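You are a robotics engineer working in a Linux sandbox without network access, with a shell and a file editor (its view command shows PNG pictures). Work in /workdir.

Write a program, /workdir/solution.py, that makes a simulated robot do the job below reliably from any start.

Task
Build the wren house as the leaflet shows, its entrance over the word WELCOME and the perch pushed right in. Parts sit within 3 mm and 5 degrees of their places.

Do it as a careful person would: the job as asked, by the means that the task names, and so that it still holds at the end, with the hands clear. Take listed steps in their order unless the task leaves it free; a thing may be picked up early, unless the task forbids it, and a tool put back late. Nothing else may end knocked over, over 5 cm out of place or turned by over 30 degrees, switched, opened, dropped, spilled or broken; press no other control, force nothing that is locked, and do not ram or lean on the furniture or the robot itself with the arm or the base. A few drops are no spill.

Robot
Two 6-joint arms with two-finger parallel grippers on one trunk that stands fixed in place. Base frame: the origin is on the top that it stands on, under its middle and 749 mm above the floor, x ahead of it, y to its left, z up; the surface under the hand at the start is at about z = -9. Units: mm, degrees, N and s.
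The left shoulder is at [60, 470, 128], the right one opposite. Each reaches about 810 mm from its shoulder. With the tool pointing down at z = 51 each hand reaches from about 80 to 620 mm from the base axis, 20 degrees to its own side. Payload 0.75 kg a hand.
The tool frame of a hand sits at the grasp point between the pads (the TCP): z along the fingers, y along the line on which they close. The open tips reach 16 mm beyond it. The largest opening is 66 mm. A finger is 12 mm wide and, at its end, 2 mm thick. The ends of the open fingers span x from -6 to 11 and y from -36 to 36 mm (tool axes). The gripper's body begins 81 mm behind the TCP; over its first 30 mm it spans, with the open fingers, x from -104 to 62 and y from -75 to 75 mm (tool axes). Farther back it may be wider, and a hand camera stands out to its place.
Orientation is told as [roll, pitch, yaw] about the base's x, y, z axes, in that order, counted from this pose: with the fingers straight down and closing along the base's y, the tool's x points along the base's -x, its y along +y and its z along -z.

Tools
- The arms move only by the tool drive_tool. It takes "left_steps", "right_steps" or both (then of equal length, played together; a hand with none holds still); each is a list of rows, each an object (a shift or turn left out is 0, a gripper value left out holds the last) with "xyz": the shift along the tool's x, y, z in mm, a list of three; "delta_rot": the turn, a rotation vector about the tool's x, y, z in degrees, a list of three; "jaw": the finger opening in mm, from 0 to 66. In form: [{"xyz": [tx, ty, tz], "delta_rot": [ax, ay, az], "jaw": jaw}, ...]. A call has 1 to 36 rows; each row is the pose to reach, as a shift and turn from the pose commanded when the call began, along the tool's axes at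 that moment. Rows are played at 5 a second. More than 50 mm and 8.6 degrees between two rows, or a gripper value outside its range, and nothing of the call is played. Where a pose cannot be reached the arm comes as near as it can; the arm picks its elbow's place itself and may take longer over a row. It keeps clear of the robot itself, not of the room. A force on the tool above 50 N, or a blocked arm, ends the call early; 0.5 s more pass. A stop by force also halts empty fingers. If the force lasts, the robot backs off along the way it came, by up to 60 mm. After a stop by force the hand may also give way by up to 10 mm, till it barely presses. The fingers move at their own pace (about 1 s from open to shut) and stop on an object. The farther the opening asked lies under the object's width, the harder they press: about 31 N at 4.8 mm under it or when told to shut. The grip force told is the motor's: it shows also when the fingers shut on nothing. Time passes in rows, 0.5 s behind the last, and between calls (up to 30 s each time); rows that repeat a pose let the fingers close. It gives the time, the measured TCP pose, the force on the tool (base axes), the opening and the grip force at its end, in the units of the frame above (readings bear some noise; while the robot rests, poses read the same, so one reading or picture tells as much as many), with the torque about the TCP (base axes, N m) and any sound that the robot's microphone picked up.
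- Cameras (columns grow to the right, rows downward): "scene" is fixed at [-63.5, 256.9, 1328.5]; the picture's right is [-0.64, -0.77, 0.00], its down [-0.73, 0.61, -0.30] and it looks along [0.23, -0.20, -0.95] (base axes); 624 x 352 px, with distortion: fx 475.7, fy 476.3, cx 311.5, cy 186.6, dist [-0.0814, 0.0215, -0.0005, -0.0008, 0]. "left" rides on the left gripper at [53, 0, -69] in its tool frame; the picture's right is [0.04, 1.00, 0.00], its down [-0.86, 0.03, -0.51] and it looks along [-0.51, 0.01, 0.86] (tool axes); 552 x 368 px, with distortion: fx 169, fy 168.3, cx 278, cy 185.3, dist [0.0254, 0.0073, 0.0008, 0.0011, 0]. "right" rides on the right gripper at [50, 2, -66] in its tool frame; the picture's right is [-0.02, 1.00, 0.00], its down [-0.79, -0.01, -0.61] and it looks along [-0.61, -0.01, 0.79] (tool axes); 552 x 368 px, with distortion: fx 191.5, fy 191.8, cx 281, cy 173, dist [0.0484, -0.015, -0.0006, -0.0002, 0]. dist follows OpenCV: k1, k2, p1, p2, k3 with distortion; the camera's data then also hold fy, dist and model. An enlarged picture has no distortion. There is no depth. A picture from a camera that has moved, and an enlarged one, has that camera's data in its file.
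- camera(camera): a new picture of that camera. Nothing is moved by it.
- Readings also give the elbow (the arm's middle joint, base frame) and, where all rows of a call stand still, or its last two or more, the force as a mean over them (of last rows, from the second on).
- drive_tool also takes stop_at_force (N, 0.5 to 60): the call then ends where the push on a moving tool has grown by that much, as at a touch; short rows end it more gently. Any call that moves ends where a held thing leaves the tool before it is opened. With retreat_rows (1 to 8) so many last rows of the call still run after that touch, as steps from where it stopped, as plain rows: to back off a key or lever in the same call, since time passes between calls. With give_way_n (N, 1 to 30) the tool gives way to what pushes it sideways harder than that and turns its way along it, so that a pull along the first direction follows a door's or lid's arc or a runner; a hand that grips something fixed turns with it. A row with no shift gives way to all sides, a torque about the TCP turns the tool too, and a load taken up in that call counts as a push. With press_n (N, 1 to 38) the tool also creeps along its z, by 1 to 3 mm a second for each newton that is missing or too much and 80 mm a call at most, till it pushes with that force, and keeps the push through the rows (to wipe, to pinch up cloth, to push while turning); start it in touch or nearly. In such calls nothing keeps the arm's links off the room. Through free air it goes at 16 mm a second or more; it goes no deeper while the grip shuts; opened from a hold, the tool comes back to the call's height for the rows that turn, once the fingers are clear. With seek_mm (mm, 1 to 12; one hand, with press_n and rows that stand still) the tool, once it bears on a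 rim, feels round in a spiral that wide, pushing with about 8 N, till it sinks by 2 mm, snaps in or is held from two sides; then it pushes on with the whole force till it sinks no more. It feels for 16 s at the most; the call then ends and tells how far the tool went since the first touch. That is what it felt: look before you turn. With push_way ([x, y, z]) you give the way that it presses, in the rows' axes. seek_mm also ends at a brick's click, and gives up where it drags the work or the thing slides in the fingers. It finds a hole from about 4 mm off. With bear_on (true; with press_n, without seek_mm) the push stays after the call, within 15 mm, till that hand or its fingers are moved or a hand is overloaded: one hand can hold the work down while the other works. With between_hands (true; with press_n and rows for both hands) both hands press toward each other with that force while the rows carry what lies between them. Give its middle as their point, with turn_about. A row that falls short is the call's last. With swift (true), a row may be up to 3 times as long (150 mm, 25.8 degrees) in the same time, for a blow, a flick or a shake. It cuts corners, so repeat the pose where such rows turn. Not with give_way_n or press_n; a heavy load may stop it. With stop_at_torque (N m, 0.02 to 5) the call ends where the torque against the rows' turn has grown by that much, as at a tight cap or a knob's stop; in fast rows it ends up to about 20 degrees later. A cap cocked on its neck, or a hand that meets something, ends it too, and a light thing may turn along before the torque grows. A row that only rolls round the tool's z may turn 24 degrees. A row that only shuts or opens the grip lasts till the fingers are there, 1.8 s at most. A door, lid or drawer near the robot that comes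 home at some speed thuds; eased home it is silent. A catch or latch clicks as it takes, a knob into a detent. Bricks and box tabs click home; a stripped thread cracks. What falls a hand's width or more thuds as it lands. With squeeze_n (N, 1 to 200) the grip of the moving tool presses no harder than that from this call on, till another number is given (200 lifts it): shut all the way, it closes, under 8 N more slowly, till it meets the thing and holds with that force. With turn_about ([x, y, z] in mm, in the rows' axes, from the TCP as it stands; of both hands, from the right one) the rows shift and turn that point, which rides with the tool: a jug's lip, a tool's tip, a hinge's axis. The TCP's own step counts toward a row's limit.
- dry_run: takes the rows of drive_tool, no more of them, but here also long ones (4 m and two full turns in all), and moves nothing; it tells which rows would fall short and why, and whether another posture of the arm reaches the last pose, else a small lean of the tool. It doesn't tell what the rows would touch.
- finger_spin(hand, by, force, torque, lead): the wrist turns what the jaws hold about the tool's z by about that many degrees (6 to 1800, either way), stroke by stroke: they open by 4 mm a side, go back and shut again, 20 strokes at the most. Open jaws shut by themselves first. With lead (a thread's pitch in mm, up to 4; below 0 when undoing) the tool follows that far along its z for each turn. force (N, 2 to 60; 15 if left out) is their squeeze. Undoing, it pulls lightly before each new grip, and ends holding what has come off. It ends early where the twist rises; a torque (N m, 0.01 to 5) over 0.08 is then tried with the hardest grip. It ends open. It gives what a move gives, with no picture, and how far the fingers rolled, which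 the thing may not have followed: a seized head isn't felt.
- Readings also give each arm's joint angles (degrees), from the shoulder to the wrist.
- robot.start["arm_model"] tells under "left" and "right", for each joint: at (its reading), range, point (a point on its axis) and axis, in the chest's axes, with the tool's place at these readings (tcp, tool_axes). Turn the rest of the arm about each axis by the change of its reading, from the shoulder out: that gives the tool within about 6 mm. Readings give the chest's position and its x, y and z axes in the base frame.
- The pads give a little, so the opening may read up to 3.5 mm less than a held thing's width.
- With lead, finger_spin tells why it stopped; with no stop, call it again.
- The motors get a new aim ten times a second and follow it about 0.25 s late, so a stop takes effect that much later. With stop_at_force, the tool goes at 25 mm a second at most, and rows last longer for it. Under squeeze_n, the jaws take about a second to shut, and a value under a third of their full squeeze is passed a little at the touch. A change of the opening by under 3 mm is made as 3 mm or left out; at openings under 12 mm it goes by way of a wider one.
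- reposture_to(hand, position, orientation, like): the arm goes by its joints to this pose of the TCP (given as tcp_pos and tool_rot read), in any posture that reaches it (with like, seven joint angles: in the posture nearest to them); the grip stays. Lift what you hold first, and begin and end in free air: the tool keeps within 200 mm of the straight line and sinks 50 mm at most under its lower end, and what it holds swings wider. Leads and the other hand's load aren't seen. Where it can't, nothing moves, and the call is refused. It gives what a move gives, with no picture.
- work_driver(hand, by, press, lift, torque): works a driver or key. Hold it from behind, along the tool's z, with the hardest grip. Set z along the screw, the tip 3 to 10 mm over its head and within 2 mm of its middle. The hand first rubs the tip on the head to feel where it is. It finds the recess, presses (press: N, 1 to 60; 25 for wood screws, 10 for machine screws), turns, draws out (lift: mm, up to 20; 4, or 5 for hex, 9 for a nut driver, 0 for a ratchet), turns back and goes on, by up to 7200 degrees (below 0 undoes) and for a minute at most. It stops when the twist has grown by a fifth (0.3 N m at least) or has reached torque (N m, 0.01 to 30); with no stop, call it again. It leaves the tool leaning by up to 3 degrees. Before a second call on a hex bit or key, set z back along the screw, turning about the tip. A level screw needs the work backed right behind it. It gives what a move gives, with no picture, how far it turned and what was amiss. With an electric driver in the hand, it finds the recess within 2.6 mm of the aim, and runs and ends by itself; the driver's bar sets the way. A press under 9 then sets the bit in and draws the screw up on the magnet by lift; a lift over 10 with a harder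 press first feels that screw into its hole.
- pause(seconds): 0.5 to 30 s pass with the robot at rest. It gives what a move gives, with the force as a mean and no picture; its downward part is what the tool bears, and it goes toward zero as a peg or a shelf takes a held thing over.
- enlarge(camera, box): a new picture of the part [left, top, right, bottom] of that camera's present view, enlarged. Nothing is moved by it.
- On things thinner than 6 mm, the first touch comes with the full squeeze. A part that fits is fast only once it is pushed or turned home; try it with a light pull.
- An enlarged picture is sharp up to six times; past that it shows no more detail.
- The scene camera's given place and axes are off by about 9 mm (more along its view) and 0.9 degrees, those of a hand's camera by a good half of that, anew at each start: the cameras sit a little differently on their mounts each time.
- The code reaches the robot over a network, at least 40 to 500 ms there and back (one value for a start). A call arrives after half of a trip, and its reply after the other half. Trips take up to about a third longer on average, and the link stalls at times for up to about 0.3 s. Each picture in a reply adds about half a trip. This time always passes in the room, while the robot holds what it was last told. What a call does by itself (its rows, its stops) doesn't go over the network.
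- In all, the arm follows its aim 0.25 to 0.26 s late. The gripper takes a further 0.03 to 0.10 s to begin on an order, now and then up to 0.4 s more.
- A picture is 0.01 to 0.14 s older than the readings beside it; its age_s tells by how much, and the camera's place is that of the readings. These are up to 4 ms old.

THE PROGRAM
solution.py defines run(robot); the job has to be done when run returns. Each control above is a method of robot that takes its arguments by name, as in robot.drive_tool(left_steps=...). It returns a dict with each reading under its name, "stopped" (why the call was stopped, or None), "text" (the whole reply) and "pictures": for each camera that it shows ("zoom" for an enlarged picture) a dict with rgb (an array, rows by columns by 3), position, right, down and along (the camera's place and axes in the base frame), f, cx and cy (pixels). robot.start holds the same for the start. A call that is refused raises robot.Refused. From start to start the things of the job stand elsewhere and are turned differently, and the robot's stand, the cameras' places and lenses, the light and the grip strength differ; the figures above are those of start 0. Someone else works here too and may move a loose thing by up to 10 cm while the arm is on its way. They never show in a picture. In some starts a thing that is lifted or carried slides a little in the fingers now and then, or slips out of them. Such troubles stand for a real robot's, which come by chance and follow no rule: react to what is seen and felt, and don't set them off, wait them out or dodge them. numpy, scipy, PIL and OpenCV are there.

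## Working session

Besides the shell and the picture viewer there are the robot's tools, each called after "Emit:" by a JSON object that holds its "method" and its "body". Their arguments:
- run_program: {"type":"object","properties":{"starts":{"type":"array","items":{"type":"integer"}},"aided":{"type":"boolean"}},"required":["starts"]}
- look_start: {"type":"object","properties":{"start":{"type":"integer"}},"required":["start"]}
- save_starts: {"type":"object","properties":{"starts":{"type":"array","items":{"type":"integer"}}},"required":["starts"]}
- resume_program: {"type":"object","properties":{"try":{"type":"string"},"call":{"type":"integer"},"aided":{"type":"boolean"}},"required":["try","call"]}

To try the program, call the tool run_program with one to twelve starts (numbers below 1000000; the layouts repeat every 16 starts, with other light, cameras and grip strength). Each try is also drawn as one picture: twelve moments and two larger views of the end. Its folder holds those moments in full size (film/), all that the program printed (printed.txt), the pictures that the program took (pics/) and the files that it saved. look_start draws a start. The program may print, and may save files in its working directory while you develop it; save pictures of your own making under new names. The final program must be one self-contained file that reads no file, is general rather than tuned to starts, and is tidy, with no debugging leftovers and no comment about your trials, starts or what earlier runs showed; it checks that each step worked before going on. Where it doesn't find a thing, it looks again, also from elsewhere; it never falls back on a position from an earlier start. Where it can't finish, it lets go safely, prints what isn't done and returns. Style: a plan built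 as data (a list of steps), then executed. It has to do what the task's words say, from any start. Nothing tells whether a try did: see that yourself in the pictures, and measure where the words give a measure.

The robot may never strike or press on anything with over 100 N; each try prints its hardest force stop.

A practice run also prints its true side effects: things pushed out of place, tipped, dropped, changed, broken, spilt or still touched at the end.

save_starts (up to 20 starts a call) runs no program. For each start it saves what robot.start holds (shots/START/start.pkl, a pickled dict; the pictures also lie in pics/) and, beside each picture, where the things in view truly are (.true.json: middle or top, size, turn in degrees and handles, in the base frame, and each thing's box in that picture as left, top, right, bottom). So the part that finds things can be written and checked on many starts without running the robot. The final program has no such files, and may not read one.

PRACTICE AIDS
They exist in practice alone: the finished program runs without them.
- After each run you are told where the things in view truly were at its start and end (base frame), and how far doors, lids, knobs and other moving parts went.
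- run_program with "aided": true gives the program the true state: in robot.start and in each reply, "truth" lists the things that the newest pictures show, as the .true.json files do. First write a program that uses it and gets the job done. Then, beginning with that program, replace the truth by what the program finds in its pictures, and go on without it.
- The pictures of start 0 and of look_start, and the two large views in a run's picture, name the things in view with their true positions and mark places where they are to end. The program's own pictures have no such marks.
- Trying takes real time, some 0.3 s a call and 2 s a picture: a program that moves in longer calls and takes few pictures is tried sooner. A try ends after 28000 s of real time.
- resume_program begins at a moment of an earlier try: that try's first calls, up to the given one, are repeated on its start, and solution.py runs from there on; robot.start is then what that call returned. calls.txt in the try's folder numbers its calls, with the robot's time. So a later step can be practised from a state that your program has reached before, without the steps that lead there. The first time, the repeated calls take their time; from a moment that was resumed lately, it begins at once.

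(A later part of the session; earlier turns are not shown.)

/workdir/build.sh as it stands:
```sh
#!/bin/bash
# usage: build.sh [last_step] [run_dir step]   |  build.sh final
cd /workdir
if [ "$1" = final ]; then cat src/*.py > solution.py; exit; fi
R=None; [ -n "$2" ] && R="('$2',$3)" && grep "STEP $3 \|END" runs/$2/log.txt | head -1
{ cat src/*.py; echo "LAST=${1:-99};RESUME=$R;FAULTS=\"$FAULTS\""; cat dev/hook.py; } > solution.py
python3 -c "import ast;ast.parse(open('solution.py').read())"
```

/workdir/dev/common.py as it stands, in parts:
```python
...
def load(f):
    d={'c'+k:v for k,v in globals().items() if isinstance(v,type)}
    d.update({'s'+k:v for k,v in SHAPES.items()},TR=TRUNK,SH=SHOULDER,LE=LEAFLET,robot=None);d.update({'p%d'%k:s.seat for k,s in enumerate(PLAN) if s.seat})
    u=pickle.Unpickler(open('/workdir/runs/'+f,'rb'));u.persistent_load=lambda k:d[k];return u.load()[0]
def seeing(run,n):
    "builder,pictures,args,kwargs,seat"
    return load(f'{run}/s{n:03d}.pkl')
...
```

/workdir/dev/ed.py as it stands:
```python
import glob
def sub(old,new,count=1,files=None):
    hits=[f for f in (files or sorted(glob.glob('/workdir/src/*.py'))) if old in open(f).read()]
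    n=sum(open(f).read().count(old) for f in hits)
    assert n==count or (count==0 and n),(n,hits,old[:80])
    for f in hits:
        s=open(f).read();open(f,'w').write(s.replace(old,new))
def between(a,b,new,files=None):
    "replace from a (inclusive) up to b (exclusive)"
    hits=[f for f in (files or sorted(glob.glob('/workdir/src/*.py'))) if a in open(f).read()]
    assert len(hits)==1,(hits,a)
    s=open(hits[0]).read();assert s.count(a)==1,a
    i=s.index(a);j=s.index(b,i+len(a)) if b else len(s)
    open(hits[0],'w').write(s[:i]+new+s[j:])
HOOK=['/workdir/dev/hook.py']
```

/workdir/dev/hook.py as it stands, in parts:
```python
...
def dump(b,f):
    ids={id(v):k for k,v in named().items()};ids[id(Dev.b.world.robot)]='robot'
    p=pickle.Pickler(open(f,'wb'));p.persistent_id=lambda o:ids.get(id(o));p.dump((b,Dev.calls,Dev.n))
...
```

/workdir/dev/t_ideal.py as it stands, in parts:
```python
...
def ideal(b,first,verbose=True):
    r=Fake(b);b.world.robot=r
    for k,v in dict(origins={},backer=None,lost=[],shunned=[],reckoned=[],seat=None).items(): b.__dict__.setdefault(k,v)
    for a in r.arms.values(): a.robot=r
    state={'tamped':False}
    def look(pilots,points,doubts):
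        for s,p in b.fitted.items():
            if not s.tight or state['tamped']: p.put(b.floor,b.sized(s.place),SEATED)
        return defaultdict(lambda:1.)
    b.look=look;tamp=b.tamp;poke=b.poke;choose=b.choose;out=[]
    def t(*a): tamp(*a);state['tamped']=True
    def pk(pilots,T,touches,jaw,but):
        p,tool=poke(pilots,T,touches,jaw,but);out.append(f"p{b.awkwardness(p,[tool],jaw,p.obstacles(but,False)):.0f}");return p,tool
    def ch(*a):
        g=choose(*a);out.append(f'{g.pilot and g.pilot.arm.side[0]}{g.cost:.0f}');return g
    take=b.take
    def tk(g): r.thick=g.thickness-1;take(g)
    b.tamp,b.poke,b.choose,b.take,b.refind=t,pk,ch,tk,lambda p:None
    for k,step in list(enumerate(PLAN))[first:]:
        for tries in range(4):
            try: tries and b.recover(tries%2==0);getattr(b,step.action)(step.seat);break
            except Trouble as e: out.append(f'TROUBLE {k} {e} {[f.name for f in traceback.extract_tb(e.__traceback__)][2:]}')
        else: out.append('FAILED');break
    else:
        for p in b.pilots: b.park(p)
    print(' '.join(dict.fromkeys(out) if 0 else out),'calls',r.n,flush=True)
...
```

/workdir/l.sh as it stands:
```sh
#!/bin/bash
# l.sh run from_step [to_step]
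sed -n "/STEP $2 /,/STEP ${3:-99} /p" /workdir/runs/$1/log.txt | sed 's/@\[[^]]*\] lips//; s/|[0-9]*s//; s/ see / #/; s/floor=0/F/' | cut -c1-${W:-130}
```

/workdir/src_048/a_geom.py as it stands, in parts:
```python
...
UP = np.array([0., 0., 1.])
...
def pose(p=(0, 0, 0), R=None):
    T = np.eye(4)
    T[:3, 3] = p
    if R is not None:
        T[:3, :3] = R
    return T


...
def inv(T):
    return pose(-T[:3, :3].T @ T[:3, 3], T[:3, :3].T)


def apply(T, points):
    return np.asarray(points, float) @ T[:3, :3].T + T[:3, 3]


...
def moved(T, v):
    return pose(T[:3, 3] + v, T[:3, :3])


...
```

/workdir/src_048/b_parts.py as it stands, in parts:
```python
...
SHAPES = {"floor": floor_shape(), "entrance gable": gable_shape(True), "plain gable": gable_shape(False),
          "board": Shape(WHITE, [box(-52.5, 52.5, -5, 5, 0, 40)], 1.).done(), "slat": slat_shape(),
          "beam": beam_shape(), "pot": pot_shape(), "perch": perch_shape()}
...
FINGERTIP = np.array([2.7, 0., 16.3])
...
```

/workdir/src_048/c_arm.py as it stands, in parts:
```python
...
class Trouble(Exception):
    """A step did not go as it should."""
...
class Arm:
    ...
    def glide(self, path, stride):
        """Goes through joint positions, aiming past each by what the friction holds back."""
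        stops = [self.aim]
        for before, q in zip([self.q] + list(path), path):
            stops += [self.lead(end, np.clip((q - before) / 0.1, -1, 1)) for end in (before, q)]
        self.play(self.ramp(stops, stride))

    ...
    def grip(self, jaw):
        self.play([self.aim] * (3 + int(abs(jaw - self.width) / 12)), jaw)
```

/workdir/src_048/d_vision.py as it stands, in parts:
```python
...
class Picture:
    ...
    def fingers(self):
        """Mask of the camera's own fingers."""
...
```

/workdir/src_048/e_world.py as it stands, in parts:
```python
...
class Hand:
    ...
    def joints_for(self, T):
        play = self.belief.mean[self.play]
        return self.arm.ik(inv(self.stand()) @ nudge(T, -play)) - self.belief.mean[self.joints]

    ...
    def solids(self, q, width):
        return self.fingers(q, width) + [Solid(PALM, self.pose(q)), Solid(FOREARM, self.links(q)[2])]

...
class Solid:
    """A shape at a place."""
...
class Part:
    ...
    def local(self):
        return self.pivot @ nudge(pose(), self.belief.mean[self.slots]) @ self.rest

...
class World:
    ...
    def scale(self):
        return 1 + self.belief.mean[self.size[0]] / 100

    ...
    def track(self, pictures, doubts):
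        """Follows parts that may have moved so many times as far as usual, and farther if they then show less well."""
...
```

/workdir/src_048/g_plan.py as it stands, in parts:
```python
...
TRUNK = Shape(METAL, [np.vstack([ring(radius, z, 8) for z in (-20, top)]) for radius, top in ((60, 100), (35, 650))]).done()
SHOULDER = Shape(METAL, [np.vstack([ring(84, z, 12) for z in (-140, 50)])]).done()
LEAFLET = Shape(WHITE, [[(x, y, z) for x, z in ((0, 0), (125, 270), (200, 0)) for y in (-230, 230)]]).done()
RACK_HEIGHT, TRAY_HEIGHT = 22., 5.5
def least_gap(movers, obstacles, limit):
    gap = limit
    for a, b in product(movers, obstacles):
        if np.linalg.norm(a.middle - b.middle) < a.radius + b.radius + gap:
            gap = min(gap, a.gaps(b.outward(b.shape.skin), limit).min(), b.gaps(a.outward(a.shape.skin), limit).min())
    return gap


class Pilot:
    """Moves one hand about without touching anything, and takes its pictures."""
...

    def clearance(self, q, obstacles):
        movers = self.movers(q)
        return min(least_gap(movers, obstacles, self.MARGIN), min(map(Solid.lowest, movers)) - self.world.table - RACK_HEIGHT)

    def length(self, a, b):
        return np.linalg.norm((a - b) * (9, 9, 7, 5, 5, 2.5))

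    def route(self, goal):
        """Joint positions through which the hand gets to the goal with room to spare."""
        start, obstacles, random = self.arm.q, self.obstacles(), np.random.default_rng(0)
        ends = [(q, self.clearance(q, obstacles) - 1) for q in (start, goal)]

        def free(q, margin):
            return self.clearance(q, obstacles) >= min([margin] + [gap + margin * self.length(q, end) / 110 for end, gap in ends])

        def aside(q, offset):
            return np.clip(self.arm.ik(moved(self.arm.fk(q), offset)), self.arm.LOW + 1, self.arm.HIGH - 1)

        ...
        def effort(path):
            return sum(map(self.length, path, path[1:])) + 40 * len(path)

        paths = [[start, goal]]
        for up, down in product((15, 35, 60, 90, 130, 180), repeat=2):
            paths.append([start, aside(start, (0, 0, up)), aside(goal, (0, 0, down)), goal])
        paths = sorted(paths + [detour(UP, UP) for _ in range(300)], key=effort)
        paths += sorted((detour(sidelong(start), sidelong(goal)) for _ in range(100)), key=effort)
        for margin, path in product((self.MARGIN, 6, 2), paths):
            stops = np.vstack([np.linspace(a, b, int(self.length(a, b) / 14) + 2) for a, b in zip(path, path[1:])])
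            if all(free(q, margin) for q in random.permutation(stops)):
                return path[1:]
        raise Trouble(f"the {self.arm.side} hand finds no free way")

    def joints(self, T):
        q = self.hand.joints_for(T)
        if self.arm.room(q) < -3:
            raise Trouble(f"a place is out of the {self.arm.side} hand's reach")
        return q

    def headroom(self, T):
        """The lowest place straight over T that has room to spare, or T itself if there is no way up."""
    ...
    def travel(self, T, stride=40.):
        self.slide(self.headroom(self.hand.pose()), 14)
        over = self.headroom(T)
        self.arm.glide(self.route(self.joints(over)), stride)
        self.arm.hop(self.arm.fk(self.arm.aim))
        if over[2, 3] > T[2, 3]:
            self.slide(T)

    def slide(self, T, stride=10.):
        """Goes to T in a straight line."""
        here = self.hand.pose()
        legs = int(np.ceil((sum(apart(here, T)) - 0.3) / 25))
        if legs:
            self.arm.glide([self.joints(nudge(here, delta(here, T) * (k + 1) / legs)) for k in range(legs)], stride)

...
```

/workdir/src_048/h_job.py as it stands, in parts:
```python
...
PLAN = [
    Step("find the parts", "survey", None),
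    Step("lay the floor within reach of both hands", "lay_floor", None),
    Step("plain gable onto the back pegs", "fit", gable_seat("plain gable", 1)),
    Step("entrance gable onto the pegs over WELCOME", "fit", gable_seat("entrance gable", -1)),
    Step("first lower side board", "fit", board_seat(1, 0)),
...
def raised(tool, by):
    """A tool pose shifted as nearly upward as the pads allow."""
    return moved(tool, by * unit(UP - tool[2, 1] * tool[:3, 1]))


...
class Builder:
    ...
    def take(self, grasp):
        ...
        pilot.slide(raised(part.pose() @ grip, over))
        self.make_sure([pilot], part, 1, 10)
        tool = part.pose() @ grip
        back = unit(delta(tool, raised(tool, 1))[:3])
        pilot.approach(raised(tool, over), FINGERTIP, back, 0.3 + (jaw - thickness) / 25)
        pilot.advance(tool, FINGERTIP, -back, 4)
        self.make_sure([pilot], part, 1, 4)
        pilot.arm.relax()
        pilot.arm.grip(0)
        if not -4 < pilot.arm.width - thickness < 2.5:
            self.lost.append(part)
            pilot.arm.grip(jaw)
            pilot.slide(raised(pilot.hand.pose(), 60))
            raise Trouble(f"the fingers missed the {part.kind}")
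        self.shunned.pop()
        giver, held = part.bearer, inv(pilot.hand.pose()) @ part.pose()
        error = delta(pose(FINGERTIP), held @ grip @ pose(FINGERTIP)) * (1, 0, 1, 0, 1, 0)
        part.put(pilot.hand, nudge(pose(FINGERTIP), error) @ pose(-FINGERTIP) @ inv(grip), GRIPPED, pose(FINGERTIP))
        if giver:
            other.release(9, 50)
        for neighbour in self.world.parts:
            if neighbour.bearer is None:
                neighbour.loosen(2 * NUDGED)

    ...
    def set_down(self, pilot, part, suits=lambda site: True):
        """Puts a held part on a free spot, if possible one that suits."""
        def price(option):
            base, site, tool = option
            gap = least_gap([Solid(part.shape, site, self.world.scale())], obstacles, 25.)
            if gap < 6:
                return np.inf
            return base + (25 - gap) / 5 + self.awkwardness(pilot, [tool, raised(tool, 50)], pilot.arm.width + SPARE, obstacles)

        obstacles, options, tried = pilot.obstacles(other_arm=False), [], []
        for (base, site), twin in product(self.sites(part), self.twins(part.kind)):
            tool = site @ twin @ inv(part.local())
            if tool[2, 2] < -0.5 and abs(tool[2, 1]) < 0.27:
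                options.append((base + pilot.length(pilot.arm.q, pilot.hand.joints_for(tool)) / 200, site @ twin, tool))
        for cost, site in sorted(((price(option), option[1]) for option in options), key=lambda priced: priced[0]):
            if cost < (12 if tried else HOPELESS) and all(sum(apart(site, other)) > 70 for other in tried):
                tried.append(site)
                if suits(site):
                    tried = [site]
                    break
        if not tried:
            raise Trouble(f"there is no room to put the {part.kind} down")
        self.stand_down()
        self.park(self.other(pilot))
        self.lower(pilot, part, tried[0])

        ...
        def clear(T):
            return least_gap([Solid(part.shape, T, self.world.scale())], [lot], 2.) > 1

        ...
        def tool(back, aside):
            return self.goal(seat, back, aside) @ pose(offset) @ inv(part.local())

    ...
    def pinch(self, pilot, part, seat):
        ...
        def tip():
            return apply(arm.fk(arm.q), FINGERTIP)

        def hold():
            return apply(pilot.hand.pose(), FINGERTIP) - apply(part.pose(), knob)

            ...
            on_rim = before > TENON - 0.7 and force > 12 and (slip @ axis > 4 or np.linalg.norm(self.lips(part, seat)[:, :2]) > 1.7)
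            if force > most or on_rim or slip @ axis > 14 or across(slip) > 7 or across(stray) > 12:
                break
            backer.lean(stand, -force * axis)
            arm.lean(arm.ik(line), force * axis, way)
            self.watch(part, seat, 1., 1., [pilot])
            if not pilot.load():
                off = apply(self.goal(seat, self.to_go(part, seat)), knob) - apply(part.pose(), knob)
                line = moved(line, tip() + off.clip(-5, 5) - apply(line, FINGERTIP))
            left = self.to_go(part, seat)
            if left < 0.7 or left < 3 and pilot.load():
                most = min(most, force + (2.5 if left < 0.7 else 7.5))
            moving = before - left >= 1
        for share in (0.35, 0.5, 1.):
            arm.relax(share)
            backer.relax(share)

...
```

View /workdir/pics/a.png

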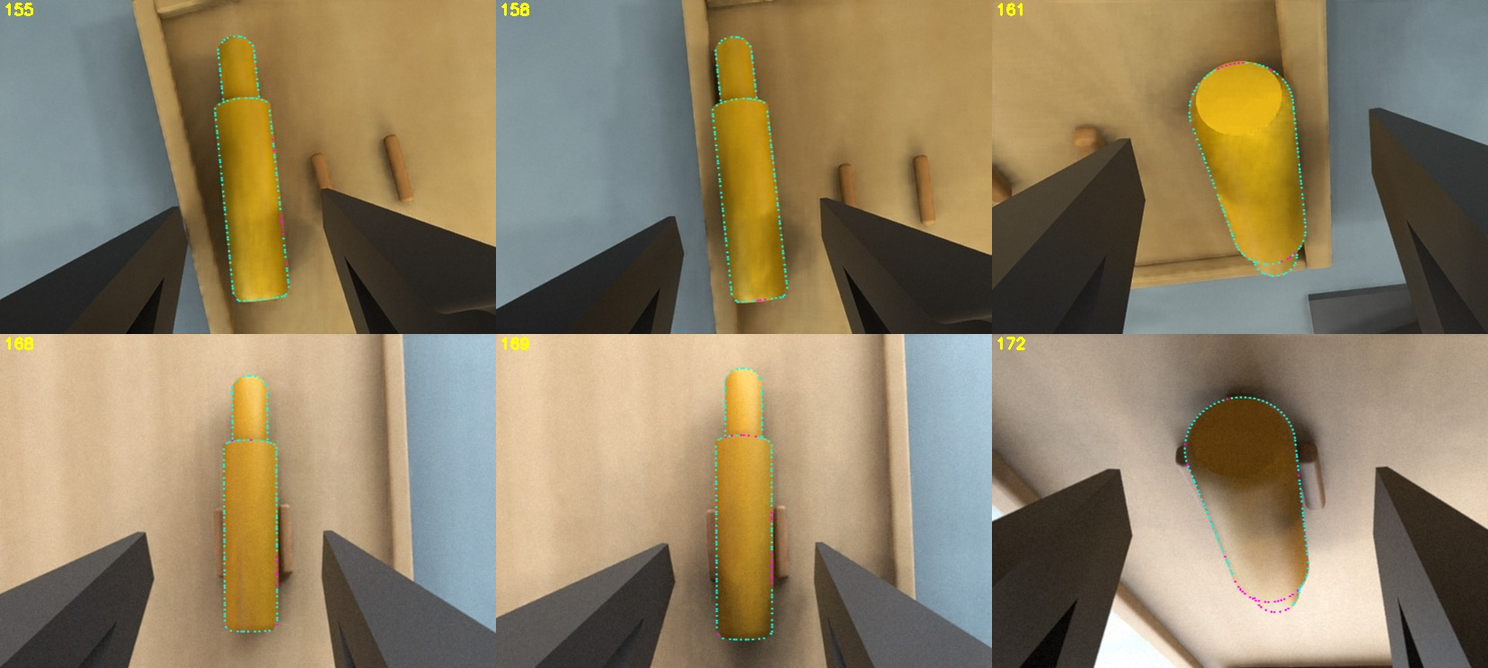

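```bash
cd /workdir && for s in 213 215; do W=135 ./l.sh 048_start$s 8 9 | sed 's/ d\[.*//' | tail -n +9; done; W=135 ./l.sh 048_start201 14 | grep -v lean| sed 's/ d\[.*//' | head -14
```

```text
494 #94 F.83 beam=0.93  [-2.5 0.6 43.9] [-2.5 1.7 44.6] ang [0.1 -0.4 0.6]
497 #95 F.82 beam=0.94  [-0.3 -0.1 22.3] [-0.3 -0.2 22.4] ang [0.1 -0.1 -0.1]
503 #96 F.82 beam=0.92  [-0.1 -0.4 18. ] [-0.1 -0.5 17.9] ang [0.1 0.1 -0.1]
508 #97 F.82 beam=0.93  [1.1 -0.6 5.3] [1. -0.6 10.8] ang [-0.6 -3. -0. ]
508 enter False
512 #98 F.84 beam=0.93  [1.6 -0.2 23.4] [1.6 -0.5 23.4] ang [-0. 0. -0.1]
524 #99 F.84 beam=0.92  [0.4 -0.4 18.7] [0.4 -0.3 18.3] ang [0.1 0.2 0.1]
527 #100 F.83 beam=0.93  [0.5 -0.6 6.8] [0.5 -0.4 6.6] ang [0.1 0.1 0.1]
532 #101 F.81 beam=0.93  [0.1 -0.4 4.3] [-0. -0.3 0.1] ang [-0.3 2.3 0.1]
532 enter False
536 #102 F.84 beam=0.93  [-0.7 -0.4 22.2] [-0.7 -0.5 22. ] ang [0.2 0.1 -0.1]
552 #103 F.84 beam=0.94  [-0.2 -0.2 17.1] [-0.2 -0.6 17.3] ang [0.2 -0.1 -0.2]
558 #104 F.84 beam=0.95  [0. -0.5 17.3] [0. -0.9 17.7] ang [0.2 -0.2 -0.3]
574 #105 F.83 beam=0.93  [-0. -0.7 16.5] [-0. -1. 16.8] ang [0.2 -0.1 -0.2]
586 #106 F.85 beam=0.94  [-0.3 -0.6 17.3] [-0.3 -0.9 17.7] ang [0.4 -0.2 -0.2]
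591 #107 F.82 beam=0.94  [0.5 -0.6 8.5] [0.5 -1.2 10.5] ang [-0. -1.1 -0.3]
593 urge 1
595 #108 F.85 beam=0.95  [2.1 -0.7 5.5] [2. -1.2 10.9] ang [-0.5 -2.9 -0.2]
595 enter False
599 #109 F.84 beam=0.94  [1.9 -0.6 23.8] [1.9 -0.8 24.2] ang [-0.1 -0.2 -0.1]
607 #110 F.85 beam=0.92  [0.2 -0.7 17.6] [0.2 -0.9 17.2] ang [0. 0.2 -0.1]
611 #111 F.85 beam=0.92  [-0.1 -0.2 17.8] [-0.1 -0.4 17.3] ang [0.1 0.3 -0.1]
614 #112 F.85 beam=0.94  [-0.4 -0.3 6.1] [-0.4 -0.3 5.6] ang [0. 0.3 -0. ]
617 #113 F.83 beam=0.93  [-0.6 -0.1 1.9] [-0.6 -0.3 1.4] ang [-0. 0.3 -0.1]
620 #114 F.86 beam=0.94  [-0.2 -0.1 -0. ] [-0.2 -0.2 0. ] ang [-0.1 -0. -0.1]
625 #115 F.90 beam=0.94  [-0.1 -0.1 0. ] [-0.1 -0.4 -0.2] ang [-0.6 0.1 -0.2]
625 letgo
625 STEP 9 first lower roof slat real 1210 cpu 105
476 #96 F.91 beam=0.94  [-1.1 0.9 41.5] [-1.1 2. 42.2] ang [-0.3 -0.3 0.5]
479 #97 F.92 beam=0.93  [-0.4 -0.5 24.7] [-0.4 -0.4 23.8] ang [-0.1 0.4 0.1]
493 #98 F.91 beam=0.91  [-0.2 -0.8 21.4] [-0.2 -0.8 21.9] ang [-0.1 -0.2 -0. ]
499 #99 F.90 beam=0.93  [-0.2 -1.1 19. ] [-0.2 -1.2 19.5] ang [-0.2 -0.2 -0.1]
505 #100 F.90 beam=0.92  [-0.2 -0.8 19.2] [-0.2 -0.7 19.6] ang [-0.2 -0.2 0. ]
511 #101 F.91 beam=0.93  [0. -0.5 20.2] [0. -0.6 20.6] ang [-0.2 -0.2 -0.1]
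514 #102 F.90 beam=0.90  [-1. -0.1 6.8] [-1. -0.2 7.1] ang [-0.2 -0.2 -0. ]
519 #103 F.89 beam=0.90  [-0.5 -0.2 2.3] [-0.5 -0.3 5. ] ang [-0.5 -1.3 -0.1]
519 enter False
523 #104 F.91 beam=0.93  [0.7 -0.7 26.8] [0.7 -0.7 26.5] ang [-0.1 0.2 0. ]
531 #105 F.89 beam=0.92  [-0.2 -1.3 21.2] [-0.2 -1.4 19.9] ang [0.1 0.6 -0. ]
539 #106 F.92 beam=0.93  [-0.1 -0.6 19.7] [-0.1 -0.7 18.3] ang [0.1 0.6 -0.1]
545 #107 F.92 beam=0.91  [-0.2 -0.9 20.5] [-0.2 -0.9 19.1] ang [0.1 0.6 -0. ]
551 #108 F.92 beam=0.90  [-0.3 -0.7 20.6] [-0.3 -0.8 19.1] ang [0.1 0.7 -0.1]
556 #109 F.91 beam=0.94  [0.1 -0.9 12.1] [0.1 -0.8 11.7] ang [-0.6 0.1 0.1]
558 urge 1
560 #110 F.91 beam=0.92  [-1.8 -0.8 12.8] [-1.8 -0.3 13.1] ang [-0.6 -0.2 0.2]
560 enter False
564 #111 F.91 beam=0.93  [-1.5 -1.2 25.4] [-1.5 -1.1 25.4] ang [-0.3 0. 0.1]
574 #112 F.91 beam=0.92  [-0.6 -0.7 20.1] [-0.6 -0.8 18.5] ang [0.4 0.7 -0. ]
582 #113 F.90 beam=0.91  [-0.2 -0.8 20.4] [-0.2 -1. 19.9] ang [0.3 0.2 -0.1]
590 #114 F.90 beam=0.92  [-0.5 -0.8 20. ] [-0.5 -1. 19.7] ang [0.4 0.2 -0.1]
602 #115 F.92 beam=0.93  [-0.1 -1.1 20.1] [-0.1 -1.3 19.8] ang [0.3 0.2 -0.1]
607 #116 F.91 beam=0.91  [-0.5 -0.9 12.1] [-0.5 -1.3 11.7] ang [-0.3 0.2 -0.2]
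609 urge 1
611 #117 F.92 beam=0.91  [-2.2 -0.8 10.2] [-2.2 -0.5 10.3] ang [-0.1 -0. 0.2]
611 enter False
615 #118 F.91 beam=0.92  [-0.6 -0.7 26.1] [-0.6 -0.7 26. ] ang [-0.1 0.1 0. ]
625 #119 F.92 beam=0.92  [-0.5 -0.7 21.6] [-0.5 -0.5 20.1] ang [0.4 0.7 0.1]
631 #120 F.92 beam=0.92  [-0.2 -0.8 19.7] [-0.2 -0.9 18.6] ang [0.4 0.5 -0.1]
645 #121 F.91 beam=0.92  [-0.6 -0.4 20.5] [-0.6 -0.4 19.2] ang [0.4 0.6 -0. ]
648 #122 F.92 beam=0.90  [-0.1 -0.7 7.3] [-0.2 -0.4 6.2] ang [0.4 0.5 0.1]
651 #123 F.91 beam=0.91  [-0.4 -0.5 1.5] [-0.4 -0.3 0.6] ang [0.3 0.4 0.1]
654 #124 F.90 beam=0.92  [-0.3 -0.2 0.1] [-0.3 -0.3 0. ] ang [-0.2 0. -0. ]
659 #125 F.91 beam=0.92  [-0.5 -0.1 -0.1] [-0.5 -0.3 -0.2] ang [-0.4 0.1 -0.1]
659 letgo
659 STEP 9 first lower roof slat real 1350 cpu 115
869 STEP 14 perch, pushed right in real 2005 cpu 169
869 grasp right 20.6 jaw 33 tip [ -0.   -1.1 -28.1] z [-0.  -0.8  0.6] q [  69.   64.  115. -163.  132. -134.]
874 #171 perch=0.80 @[187. -343.9 3.9 75.3]
877 #172 perch=0.80 @[187. -343.8 3.9 75.2]
877 REFUSED reposture_to it found no way there; nothing moved
878 TROUBLE the right arm fell short
883 grasp right 24.8 jaw 33 tip [ -0.   -1.1 -28.1] z [-0.  -0.8  0.6] q [ 56.  70. 102. 155. 136.   9.]
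883 grasp right 4.0 jaw 33 tip [ -0.   -1.1 -28.1] z [-0.  -0.8 -0.6] q [  70.  102.   12. -157.  144.   34.]
887 #173 perch=0.79 @[187.1 -344.3 3.6 75.1]
890 #174 Wperch=0.66 @[187. -344.2 3.7 75.1]
892 #175 perch=0.72 @[187.1 -344.3 3.7 75.1]
894 grip 11.9
896 #176 perch=0.91 lips [-49.2 2.3 331.6] ang [-0.3 104.7 0.5]
896 grasp right 27.7 jaw 33 tip [  0.    1.1 -28.1] z [0.  0.8 0.6] q [ 55.   9. 118.  44.  28. -66.]
```

```bash
cd /workdir/dev && cat > t48b.py <<'E'
from common import *
b,pics,a,k,seat=seeing('048_start211',125)
p=b.right;part=p.load()[0]
print(part.local());print('tip',apply(inv(part.local()),FINGERTIP))
E
python3 t48b.py; sed -n '/^class Part/,/^class Outline/p' ../src/e_world.py;  sed -n '/    def track/,/^$/p' ../src/e_world.py; grep -n "^GRIPPED\|^SEATED\|^RESTING\|^NUDGED\|^PLUGGED" ../src/*.py
```

```text
[[-0.25  0.8   0.55 17.32]
 [ 0.94  0.06  0.33 -1.16]
 [ 0.23  0.6  -0.77 18.51]
 [ 0.    0.    0.    1.  ]]
tip [  4.18 -12.92  -5.96]
class Part:
    """A part of the kit. Its bearer is a hand, the house's floor, or None for the work top."""

    def __init__(self, world, kind):
        self.world, self.belief, self.kind = world, world.belief, kind
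        self.slots = self.belief.add(np.ones(6))
        self.put(None, pose(), np.ones(6))

    @property
    def shape(self):
        return SHAPES[self.kind]

    def put(self, bearer, T, sigmas, pivot=None):
        """Believes the part at T, give or take sigmas along and about the pivot's axes; both in the bearer's frame."""
        self.bearer, self.shown = bearer, 0.85
        self.pivot = pose(T[:3, 3]) if pivot is None else pivot
        self.rest = inv(self.pivot) @ T
        self.loosen(sigmas, 0.)

    def loosen(self, sigmas, keep=1.):
        spread = np.diag(sigmas)
        if self.kind in ROUND:
            spread[3:] -= np.outer(self.rest[:3, 2], self.rest[:3, 2]) @ spread[3:]
        self.belief.loosen(self.slots, spread, keep)

    def local(self):
        return self.pivot @ nudge(pose(), self.belief.mean[self.slots]) @ self.rest

    def pose(self):
        return self.bearer.pose() @ self.local() if self.bearer else self.local()

    def motions(self):
        T = (self.bearer.pose() if self.bearer else pose()) @ self.pivot @ pose(self.belief.mean[self.slots[:3]])
        own = self.belief.columns(self.slots, twists(T[:3, 3], T[:3, :3]))
        return own + self.bearer.motions() if self.bearer else own

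    def family(self):
        return [self] + [part for part in self.world.parts if part.bearer is self]

    def on_work_top(self):
        return self.solid().lowest() < self.world.table + 3.5

    def between_rails(self):
        racked = self.kind in WALLS and self.bearer is None and self.local()[2, 2] > 0.9
        return racked & (self.shape.points[:, 2] < RAIL_HEIGHT)

    def solid(self):
        return Solid(self.shape, self.pose(), self.world.scale())


class Outline:
    def track(self, pictures, doubts):
        """Follows parts that may have moved so many times as far as usual, and farther if they then show less well."""
        belief, tries = self.belief, []
        for picture in pictures:
            picture.hand.arrive(picture.q)
        mean, cov, poor = belief.mean, belief.cov, []
        for wide in (0, 3, 8):
            belief.mean, belief.cov = mean.copy(), cov.copy()
            for part, doubt in doubts.items():
                more = wide * (part in poor)
                slack = PLUGGED if part.kind == "perch" and part.bearer in self.parts else GRIPPED
                part.loosen(slack * (doubt + more) if part.bearer else NUDGED * (doubt + more) + 0.6 * bool(more))
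                for rider in part.family()[1:]:
                    rider.loosen(SEATED / 4 * (doubt + min(more, 3)) * (1, 1, 1, 1 + 2 * (rider.kind in GABLES), 1, 1))
            shown = self.see(pictures, list(doubts))
            tries.append((sum(shown[part] for part in doubts) - 0.03 * np.sqrt(wide), belief.mean, belief.cov, shown))
            poor += [part for part in doubts if shown[part] < part.shown - 0.12]
            if all(shown[part] >= part.shown - 0.12 for part in poor):
                break
        _, belief.mean, belief.cov, shown = max(tries, key=lambda result: result[0])
        for part in doubts:
            part.shown = max((part.shown + shown[part]) / 2, 0.7)
        return shown
../src/e_world.py:146:RESTING = np.array([4., 4., 4., 0.3, 0.3, 3.])          # how well a part is known that has just been spotted
../src/e_world.py:148:NUDGED = np.array([1., 1., 0.05, 0.02, 0.02, 0.6])      # how a thing on the work top may have moved
../src/e_world.py:149:GRIPPED = np.array([1.5, 0.7, 1.5, 1.5, 3., 1.5])       # how well a part's place in the fingers is known
../src/e_world.py:150:SEATED = np.array([0.3, 0.3, 0.3, 0.3, 0.3, 0.3])       # the play of a part in its seat
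../src/e_world.py:151:PLUGGED = np.array([0.1, 0.1, 1.5, 0.6, 0.6, 0.])       # how the perch may have moved in its hole
```

```bash
cd /workdir/dev && python3 - <<'E'
from ed import *
between('''    def clearance(self, q, obstacles):''','''    def length(self''','''    def gaps(self, q, obstacles):
        """How near the hand and its load come to each obstacle and, last, to the racks."""
        movers = self.movers(q)
        gaps = [least_gap(movers, [obstacle], self.MARGIN) for obstacle in obstacles]
        return np.array(gaps + [min(map(Solid.lowest, movers)) - self.world.table - RACK_HEIGHT])

    def clearance(self, q, obstacles):
        return self.gaps(q, obstacles).min()

''')
between('''        """Joint positions through which the hand gets to the goal with room to spare."""''','''        def aside(q, offset):''','''        """Joint positions through which the hand gets to the goal; only near its ends may a way be tight."""
        start, obstacles, random = self.arm.q, self.obstacles(), np.random.default_rng(0)
        ends = [(q, self.gaps(q, obstacles) - 1) for q in (start, goal)]
        if least_gap(self.movers(goal), obstacles, 0.) < -6:
            raise Trouble(f"the {self.arm.side} hand has no room where it should go")

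        def free(q, margin):
            allowed = [np.minimum(gaps, margin) + margin * self.length(q, end) / 110 for end, gaps in ends]
            return (self.gaps(q, obstacles) >= np.minimum(*allowed).clip(max=self.MARGIN)).all()

''')
sub('''        for margin, path in product((self.MARGIN, 6, 2), paths):''','''        for margin, path in product((self.MARGIN, 7, 3, 1), paths):''')
sub('''                return path[1:]
''','''                return path[1:], margin
''')
sub('''        self.arm.glide(self.route(self.joints(over)), stride)
''','''        path, margin = self.route(self.joints(over))
        self.arm.glide(path, min(stride, 8 + 2.5 * margin))
''')
sub('''"""Joint positions through which the hand gets to the goal; only near its ends may a way be tight."""''','''"""Joint positions that lead to the goal, and the margin near their ends: only there may a way be tight."""''')
sub('''                line = moved(line, tip() + off.clip(-5, 5) - apply(line, FINGERTIP))
''','''                off *= 3 / max(np.linalg.norm(off), 3)      # the fingertip leans toward the hole's axis, but stays on the end
                line = moved(line, tip() + first_hold - hold() + off - apply(line, FINGERTIP))
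''')
sub('''        pilot.arm.grip(0)
        if not -4 < pilot.arm.width - thickness < 2.5:
''','''        pilot.arm.grip(0)
        for _ in range(2):
            if 2.5 <= pilot.arm.width - thickness < 9:      # a rim or chock of the rack is between the fingertips too
                pilot.arm.grip(jaw)
                pilot.slide(raised(pilot.hand.pose(), 1.2))
                pilot.arm.grip(0)
        if not -4 < pilot.arm.width - thickness < 2.5:
''')
sub('''            if tool[2, 2] < -0.5 and abs(tool[2, 1]) < 0.27:
                options.append((base + pilot.length(pilot.arm.q, pilot.hand.joints_for(tool)) / 200, site @ twin, tool))
''','''            if tool[2, 2] < -0.5 and abs(tool[2, 1]) < 0.5:
                way = pilot.length(pilot.arm.q, pilot.hand.joints_for(tool))
                options.append((base + way / 200 + 15 * (abs(tool[2, 1]) > 0.27), site @ twin, tool))
''')
E
cat > t48c.py <<'E'
from t_ideal import *
_r=Pilot.route;log=[]
def route(p,goal):
    t=time.time();path,m=_r(p,goal)
    if m<14 or time.time()-t>3: log.append('%s%d/%.0fs:%s'%(p.arm.side[0],m,time.time()-t,traceback.extract_stack()[-3].name))
    return path,m
Pilot.route=route
for f in sys.argv[2:]:
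    log.clear();t=time.time();print(f,end=' ');ideal(load(f'{f}/state{sys.argv[1]}.pkl'),int(sys.argv[1]));print('   ',*log,'t %.0f'%(time.time()-t))
E
(timeout 550 python3 t48c.py 2 048_start211 048_start210 048_start201 048_start212 048_start213 048_start214 > /tmp/a.txt 2>&1 & timeout 550 python3 t48c.py 2 048_start215 048_start216 048_start218 048_start219 048_start221 048_start223 > /tmp/b.txt 2>&1; wait); cut -c1-300 /tmp/a.txt /tmp/b.txt
```

```text
048_start211 l1 l2 l7 l7 l1 l1 r3 r9 r12 r6 r10 r4 r5 p1 calls 412
    r3/5s:insert r3/5s:take t 59
048_start210 l1 l6 l7 l7 l1 l3 r1 r6 r6 r6 r8 r2 r5 p1 TROUBLE 15 the right hand finds no free way ['look_over', 'station', 'travel', 'route', 'route'] TROUBLE 15 the right hand finds no free way ['look_over', 'station', 'travel', 'route', 'route'] TROUBLE 15 the right hand finds no free way ['look_
    r7/3s:insert r7/4s:take l7/4s:back_up l14/3s:station l7/3s:station t 267
048_start201 l1 l2 l7 l7 l1 l1 r3 r8 r9 r5 r10 r4 r28 r4 r28 r105 r33 r6 r6 p2 calls 437
    r7/4s:insert r7/4s:take l14/3s:back_up t 67
048_start212 l1 l3 l5 l5 l1 l2 r2 r7 r8 r8 r10 r2 r8 p1 calls 418
    r7/4s:insert r7/3s:take l14/5s:station t 63
048_start213 l1 l3 l5 l5 l2 l2 r2 r7 r7 r7 r10 r2 r4 p1 calls 419
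048_start215 l1 l11 l9 l8 l1 l3 r2 r8 r9 r6 r8 r2 r34 r4 r34 r54 r5 r5 p1 calls 450
    l7/9s:take r7/4s:insert r7/5s:take t 78
048_start216 l1 l2 l5 l5 l1 l2 r2 r7 r8 r7 r11 r3 r4 p1 calls 425
    l14/4s:back_up t 52
048_start218 l1 l1 l5 l5 l1 l1 r4 r8 r10 r6 r12 r4 r5 p1 calls 421
    r7/4s:insert r3/6s:take t 58
048_start219 l1 l3 l6 l6 l1 l2 r2 r7 r8 r7 r10 r3 r5 p1 calls 420
    r3/4s:insert r7/5s:take l7/4s:back_up t 63
048_start221 l1 l2 l6 l6 l1 l1 r4 r8 r10 r6 r11 r4 r5 p1 calls 423
    r7/3s:insert r7/4s:take l14/3s:back_up t 56
048_start223 l1 l3 l6 l6 l1 l2 r2 r7 r9 r6 r10 r3 r4 p1 calls 417
    r3/6s:insert r7/5s:take r1/28s:station t 86
```

```bash
cd /workdir/dev && cat > t48d.py <<'E'
from t_ideal import *
_r=Pilot.route
def names(p): return [q.kind[:5] for q in p.world.parts if q.bearer is not p.hand]+['fix%d'%k for k in range(len(p.world.fixtures))]+['of1','of2','opalm','ofore','x','x'][:4]+['rack']
def dumpb(b,f):
    d={'c'+k:v for k,v in globals().items() if isinstance(v,type) and v.__module__=='common'}
    d.update({'s'+k:v for k,v in SHAPES.items()},TR=TRUNK,SH=SHOULDER,LE=LEAFLET);d.update({'p%d'%k:s.seat for k,s in enumerate(PLAN) if s.seat})
    ids={id(v):k for k,v in d.items()};ids[id(b[0].world.robot)]='robot'
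    p=pickle.Pickler(open('/workdir/runs/'+f,'wb'));p.persistent_id=lambda o:ids.get(id(o));p.dump((b,0,0))
n=[0]
def route(p,goal):
    n[0]+=1;dumpb((p,goal),f'routes/{f[-3:]}_{n[0]:03d}_{traceback.extract_stack()[-3].name}.pkl')
    try: return _r(p,goal)
    except Trouble: print('FAIL',n[0]);return [goal],14
if __name__=='__main__':
  os.makedirs('/workdir/runs/routes',exist_ok=True)
  Pilot.route=route
  for f in sys.argv[2:]:
    n[0]=0;ideal(load(f'{f}/state{sys.argv[1]}.pkl'),int(sys.argv[1]))
E
(timeout 550 python3 t48d.py 2 048_start210 048_start211 > /tmp/a.txt 2>&1 & timeout 550 python3 t48d.py 2  048_start223 048_start215 > /tmp/b.txt 2>&1; wait); cut -c1-300 /tmp/a.txt /tmp/b.txt; ls ../runs/routes | wc -l; ls ../runs/routes | grep 223 | tail -12
```

```text
FAIL 44
l1 l6 l7 l7 l1 l3 r1 r6 r6 r6 r8 r2 r5 p1 calls 421
l1 l2 l7 l7 l1 l1 r3 r9 r12 r6 r10 r4 r5 p1 calls 412
l1 l3 l6 l6 l1 l2 r2 r7 r9 r6 r10 r3 r4 p1 calls 417
l1 l11 l9 l8 l1 l3 r2 r8 r9 r6 r8 r2 r34 r4 r34 r54 r5 r5 p1 calls 450
192
223_036_insert.pkl
223_037_take.pkl
223_038_station.pkl
223_039_insert.pkl
223_040_back_up.pkl
223_041_station.pkl
223_042_station.pkl
223_043_station.pkl
223_044_station.pkl
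223_045_station.pkl
223_046_park.pkl
223_047_park.pkl
```

```bash
cd /workdir/dev && cat > t48e.py <<'E'
from common import *
from t48d import names
for f in sys.argv[1:]:
    p,goal=load('routes/'+os.path.basename(glob.glob(f'/workdir/runs/routes/{f}*')[0]))
    N=names(p);obs=p.obstacles()
    print(f,p.arm.side,p.arm.q.round(),goal.round(),p.hand.pose()[:3,3].round(),p.hand.pose(goal)[:3,3].round(),'len %.0f'%p.length(p.arm.q,goal))
    for q in np.linspace(p.arm.q,goal,9):
        print('   ',{n:round(g) for n,g in zip(N,p.gaps(q,obs)) if g<14})
E
python3 t48e.py 210_044 223_044 223_045
```

```text
Traceback (most recent call last):
  File "/workdir/dev/t48e.py", line 4, in <module>
    p,goal=load('routes/'+os.path.basename(glob.glob(f'/workdir/runs/routes/{f}*')[0]))
           ~~~~^^^^^^^^^^^^^^^^^^^^^^^^^^^^^^^^^^^^^^^^^^^^^^^^^^^^^^^^^^^^^^^^^^^^^^^^
  File "/workdir/dev/common.py", line 44, in load
    u=pickle.Unpickler(open('/workdir/runs/'+f,'rb'));u.persistent_load=lambda k:d[k];return u.load()[0]
                                                                                             ~~~~~~^^
  File "/workdir/dev/common.py", line 39, in _set
    s.__dict__.update(d);s.rgb=cv2.imdecode(s.__dict__.pop('png'),1);s.smooth=cv2.GaussianBlur(s.rgb.astype(np.float32),(0,0),0.8)
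                                            ~~~~~~~~~~~~~~^^^^^^^
KeyError: 'png'
```

```bash
cd /workdir/dev && python3 - <<'E'
from ed import *
sub("""    s.__dict__.update(d);s.rgb=cv2""","""    s.__dict__.update(d)
    if 'png' in d: s.rgb=cv2""",files=['/workdir/dev/common.py'])
E
python3 t48e.py 210_044 223_044 223_045
```

```text
210_044 right [ 56.  36.  80.  49.  56. 128.] [ 74. -31. 140. -19.  20.  59.] [262.  46.  55.] [ 178. -162.  183.] len 864
    {'slat': -18, 'entra': -20, 'plain': -6, 'board': -9, 'beam': -13, 'pot': -13}
    {'slat': 11, 'entra': -4, 'plain': -4, 'board': 4, 'beam': -13, 'pot': -13}
    {'slat': 0, 'entra': 6, 'board': 9, 'beam': -8, 'pot': -9}
    {'slat': -4, 'entra': 3, 'board': 8, 'beam': -6, 'pot': -7}
    {'slat': -1, 'entra': 2, 'beam': 3}
    {'slat': 10, 'entra': 9}
    {}
    {}
    {}
223_044 left [-96. -20. 135.  60.  45. -35.] [ -24.    6.  111.  -66.   72. -165.] [151. 136. 178.] [330. 162. 175.] len 1014
    {}
    {}
    {}
    {}
    {}
    {}
    {}
    {}
    {}
223_045 right [ 70. -24. 134.   9.  22.  30.] [ 25.   5. 118.  75.  64. 138.] [ 170. -123.  192.] [ 330. -147.  161.] len 684
    {}
    {}
    {}
    {}
    {}
    {}
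    {}
    {}
    {}
```

```bash
cd /workdir/dev && cat > t48f.py <<'E'
from common import *
from t48d import names
def show(p,goal):
    N=names(p);obs=p.obstacles();t=time.time()
    try: path,m=p.route(goal)
    except Trouble as e: print(e);return
    print('margin',m,'t %.0f'%(time.time()-t),'n',len(path))
    path=[p.arm.q]+path;last=None
    for a,b in zip(path,path[1:]):
        for q in np.linspace(a,b,int(p.length(a,b)/25)+2):
            d={n:round(g) for n,g in zip(N,p.gaps(q,obs)) if g<14}
            if d or last!=d: print('   ',p.hand.pose(q)[:3,3].round(),d)
            last=d
b,pics,a,k,seat=seeing('048_start211',120)
b.world.track(pics,*a,**k);p=b.right;part=p.load()[0]
T=b.goal(seat,34)@inv(part.local());show(p,p.joints(p.headroom(T)))
show(*load('routes/'+os.path.basename(glob.glob('/workdir/runs/routes/223_027*')[0])))
E
python3 t48f.py; ls ../runs/routes | grep "223_02[4-9]"
```

```text
margin 7 t 3 n 4
    [ 375. -200.   60.] {}
    [167.  16. 178.] {'fix0': 13}
    [167.  16. 178.] {'fix0': 13}
    [167.  16. 165.] {'fix0': 12}
    [167.  16. 151.] {'fix0': 12}
    [167.  16. 137.] {'fix0': 12}
margin 3 t 6 n 4
    [ 365. -184.   69.] {}
    [183.  -6. 182.] {'fix0': 10}
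    [168.  -1. 178.] {'fix0': 7}
    [168.  -1. 178.] {'fix0': 7}
    [168.  -0. 164.] {'fix0': 6}
    [168.   0. 151.] {'fix0': 6}
    [168.  -0. 137.] {'fix0': 6}
223_024_insert.pkl
223_025_take.pkl
223_026_station.pkl
223_027_insert.pkl
223_028_take.pkl
223_029_station.pkl
```

```bash
cd /workdir/dev && python3 - <<'E'
from ed import *
between('''        """The hand, the forearm and the load at these joint angles."""''','''    def gaps(self, q, obstacles):''','''        """The hand, the forearm and the load at these joint angles; the load also as if it had slid down in the fingers."""
        tools = [moved(self.hand.pose(q), -UP * sunk) for sunk in (0, 7)]
        load = [Solid(part.shape, tool @ part.local(), self.world.scale()) for part in self.load() for tool in tools]
        return self.hand.solids(q, self.arm.width) + load

''')
E
python3 t48f.py; (timeout 500 python3 t48c.py 1 048_start211 048_start201 048_start212 048_start213 > /tmp/a.txt 2>&1 & timeout 500 python3 t48c.py 1 048_start215 048_start216 048_start218 045_start210  > /tmp/b.txt 2>&1; wait); cut -c1-200 /tmp/a.txt /tmp/b.txt; cd ..; rm -r runs/routes; ./build.sh 99 048_start212 14
```

```text
margin 7 t 4 n 4
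    [ 375. -200.   60.] {}
    [167.  16. 178.] {'fix0': 13}
    [167.  16. 178.] {'fix0': 13}
    [167.  16. 165.] {'fix0': 12}
    [167.  16. 151.] {'fix0': 12}
    [167.  16. 137.] {'fix0': 12}
margin 3 t 8 n 4
    [ 365. -184.   69.] {}
    [300. -76. 192.] {'beam': 12}
    [288. -64. 201.] {}
    [183.  -6. 182.] {'fix0': 10}
    [168.  -1. 178.] {'fix0': 7}
    [168.  -1. 178.] {'fix0': 7}
    [168.  -0. 164.] {'fix0': 6}
    [168.   0. 151.] {'fix0': 6}
    [168.  -0. 137.] {'fix0': 6}
048_start211 l1 l2 l7 l7 l1 l1 r3 r9 r11 r6 r10 r4 r5 p1 TROUBLE 15 the right hand finds no free way ['look_over', 'station', 'travel', 'route', 'route'] calls 451
    r7/6s:insert r7/4s:take r1/27s:park t 131
048_start201 l1 l2 l7 l7 l1 l1 r3 r8 r10 r5 r10 r4 r28 r4 r28 r104 r33 r6 r6 p2 calls 466
    r7/5s:insert r14/4s:take l14/3s:back_up t 78
048_start212 l1 l3 l5 l5 l1 l2 r2 r6 r8 r8 r10 r2 r8 p1 calls 448
    r7/7s:insert r7/4s:take t 61
048_start213 l1 l3 l5 l5 l2 l2 r2 r7 r7 r7 r10 r2 r4 p1 calls 442
    r7/4s:insert r7/4s:take l14/3s:station t 61
048_start215 l1 l11 l9 l8 l1 l3 r2 r8 r7 r6 r8 r2 r34 r4 r34 r54 r5 r5 p2 calls 468
    l7/11s:take l14/3s:back_up t 77
048_start216 l1 l2 l5 l5 l1 l2 r2 r7 r8 r7 r10 r3 r4 p1 calls 455
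    r3/9s:insert r7/5s:take l14/4s:back_up t 70
048_start218 l1 l1 l5 l5 l1 l1 r4 r8 r10 r6 r12 r4 r5 p1 calls 446
1095|1340s STEP 14 perch, pushed right in real 2243 cpu 192
```

```bash
cd /workdir/dev && python3 - <<'E'
from ed import *
sub("    take=b.take\n","    take=b.take;b.pinch=lambda pilot,part,seat:pilot.load() and pilot.slide(b.goal(seat)@inv(part.local()))\n",files=['/workdir/dev/t_ideal.py'])
E
(timeout 500 python3 -u t48c.py 12 048_start211 048_start210 048_start223 > /tmp/a.txt 2>&1 & timeout 500 python3 -u t48c.py 1  045_start210 048_start218  > /tmp/b.txt 2>&1; wait); cut -c1-300 /tmp/a.txt /tmp/b.txt
```

```text
048_start211 Traceback (most recent call last):
  File "/workdir/dev/t48c.py", line 9, in <module>
    log.clear();t=time.time();print(f,end=' ');ideal(load(f'{f}/state{sys.argv[1]}.pkl'),int(sys.argv[1]));print('   ',*log,'t %.0f'%(time.time()-t))
                                                     ~~~~^^^^^^^^^^^^^^^^^^^^^^^^^^^^^^^
  File "/workdir/dev/common.py", line 45, in load
    u=pickle.Unpickler(open('/workdir/runs/'+f,'rb'));u.persistent_load=lambda k:d[k];return u.load()[0]
                       ~~~~^^^^^^^^^^^^^^^^^^^^^^^^^
FileNotFoundError: [Errno 2] No such file or directory: '/workdir/runs/048_start211/state12.pkl'
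045_start210 l1 l7 l7 l7 l1 l3 r1 r6 r6 r6 r8 r2 r5 p1 calls 362
    r7/4s:insert r7/4s:take l14/3s:back_up t 57
048_start218 l1 l1 l5 l5 l1 l1 r4 r8 r10 r6 r12 r4 r5 p1 calls 360
    r7/6s:insert r3/7s:take l14/3s:back_up t 63
```

```bash
cd /workdir/dev && timeout 500 python3 -u t48c.py 10 048_start211 048_start210 048_start223 2>&1 | cut -c1-300; cd ..
```

```text
048_start211 r12 r6 r10 r4 r5 p1 calls 135
    r7/4s:insert r7/4s:take t 35
048_start210 r6 r6 r8 r2 r5 p1 calls 137
    r7/4s:insert r7/4s:take l7/5s:back_up t 38
048_start223 r9 r6 r10 r3 r4 p1 calls 138
    r3/6s:insert r7/3s:take t 37
```

Emit:
{"method": "resume_program", "body": {"try": "048_start212", "call": 1095}}

```text
start 212: the program ran to its end; ended at 2725 s after 949 calls; force stops 0; side effects: none; picture: runs/049_start212/film.png
truly, at the start (base frame, mm): wren house floor middle [405.0, 14.0, 7.0], turned -97.0 degrees; entrance gable middle [428.0, 275.0, 57.0], turned 83.0 degrees; plain gable middle [488.0, 268.0, 57.0], turned -97.0 degrees; side board middle [370.0, 343.0, 18.0], turned 83.0 degrees; side board middle [391.0, 270.0, 18.0], turned 93.0 degrees; side board middle [314.0, 349.0, 18.0], turned -97.0 degrees; side board middle [300.0, 230.0, 18.0], turned -97.0 degrees; roof slat middle [390.0, -182.0, 11.0], turned 85.0 degrees; roof slat middle [397.0, -238.0, 11.0], turned 83.0 degrees; roof slat middle [390.0, -297.0, 11.0], turned 83.0 degrees; roof slat middle [366.0, -364.0, 11.0], turned 75.0 degrees; ridge beam middle [228.0, -222.0, 19.0], turned 86.0 degrees; chimney pot middle [268.0, -261.0, 16.0], turned -17.0 degrees; perch middle [237.0, -335.0, 5.0], turned -97.0 degrees; roof rack middle [333.0, -260.0, -1.0], turned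 -97.0 degrees; wall rack middle [396.0, 279.0, 1.0], turned -97.0 degrees
truly, at the end (base frame, mm): wren house floor middle [155.0, -20.0, 7.0], turned -50.0 degrees; entrance gable middle [121.0, -49.0, 67.0], turned -51.0 degrees; plain gable middle [206.0, 22.0, 66.0], turned 131.0 degrees; side board middle [132.0, 27.0, 65.0], turned -140.0 degrees; side board middle [192.0, -49.0, 27.0], turned -148.0 degrees; side board middle [130.0, 24.0, 28.0], turned -141.0 degrees; side board middle [197.0, -48.0, 65.0], turned -143.0 degrees; roof slat middle [198.0, -45.0, 111.0], turned 155.0 degrees; roof slat middle [148.0, 10.0, 115.0], turned -50.0 degrees; roof slat middle [127.0, 33.0, 93.0], turned -50.0 degrees; roof slat middle [214.0, -62.0, 76.0], turned -25.0 degrees; ridge beam middle [165.0, -12.0, 129.0], turned -140.0 degrees; chimney pot middle [165.0, -12.0, 154.0], turned 25.0 degrees; perch middle [98.0, -64.0, 51.0], turned -62.0 degrees; wall rack middle [396.0, 279.0, 1.0], turned -97.0 degrees; roof rack middle [333.0, -260.0, -1.0], turned -97.0 degrees
FAILED step 14 the perch is lost
```

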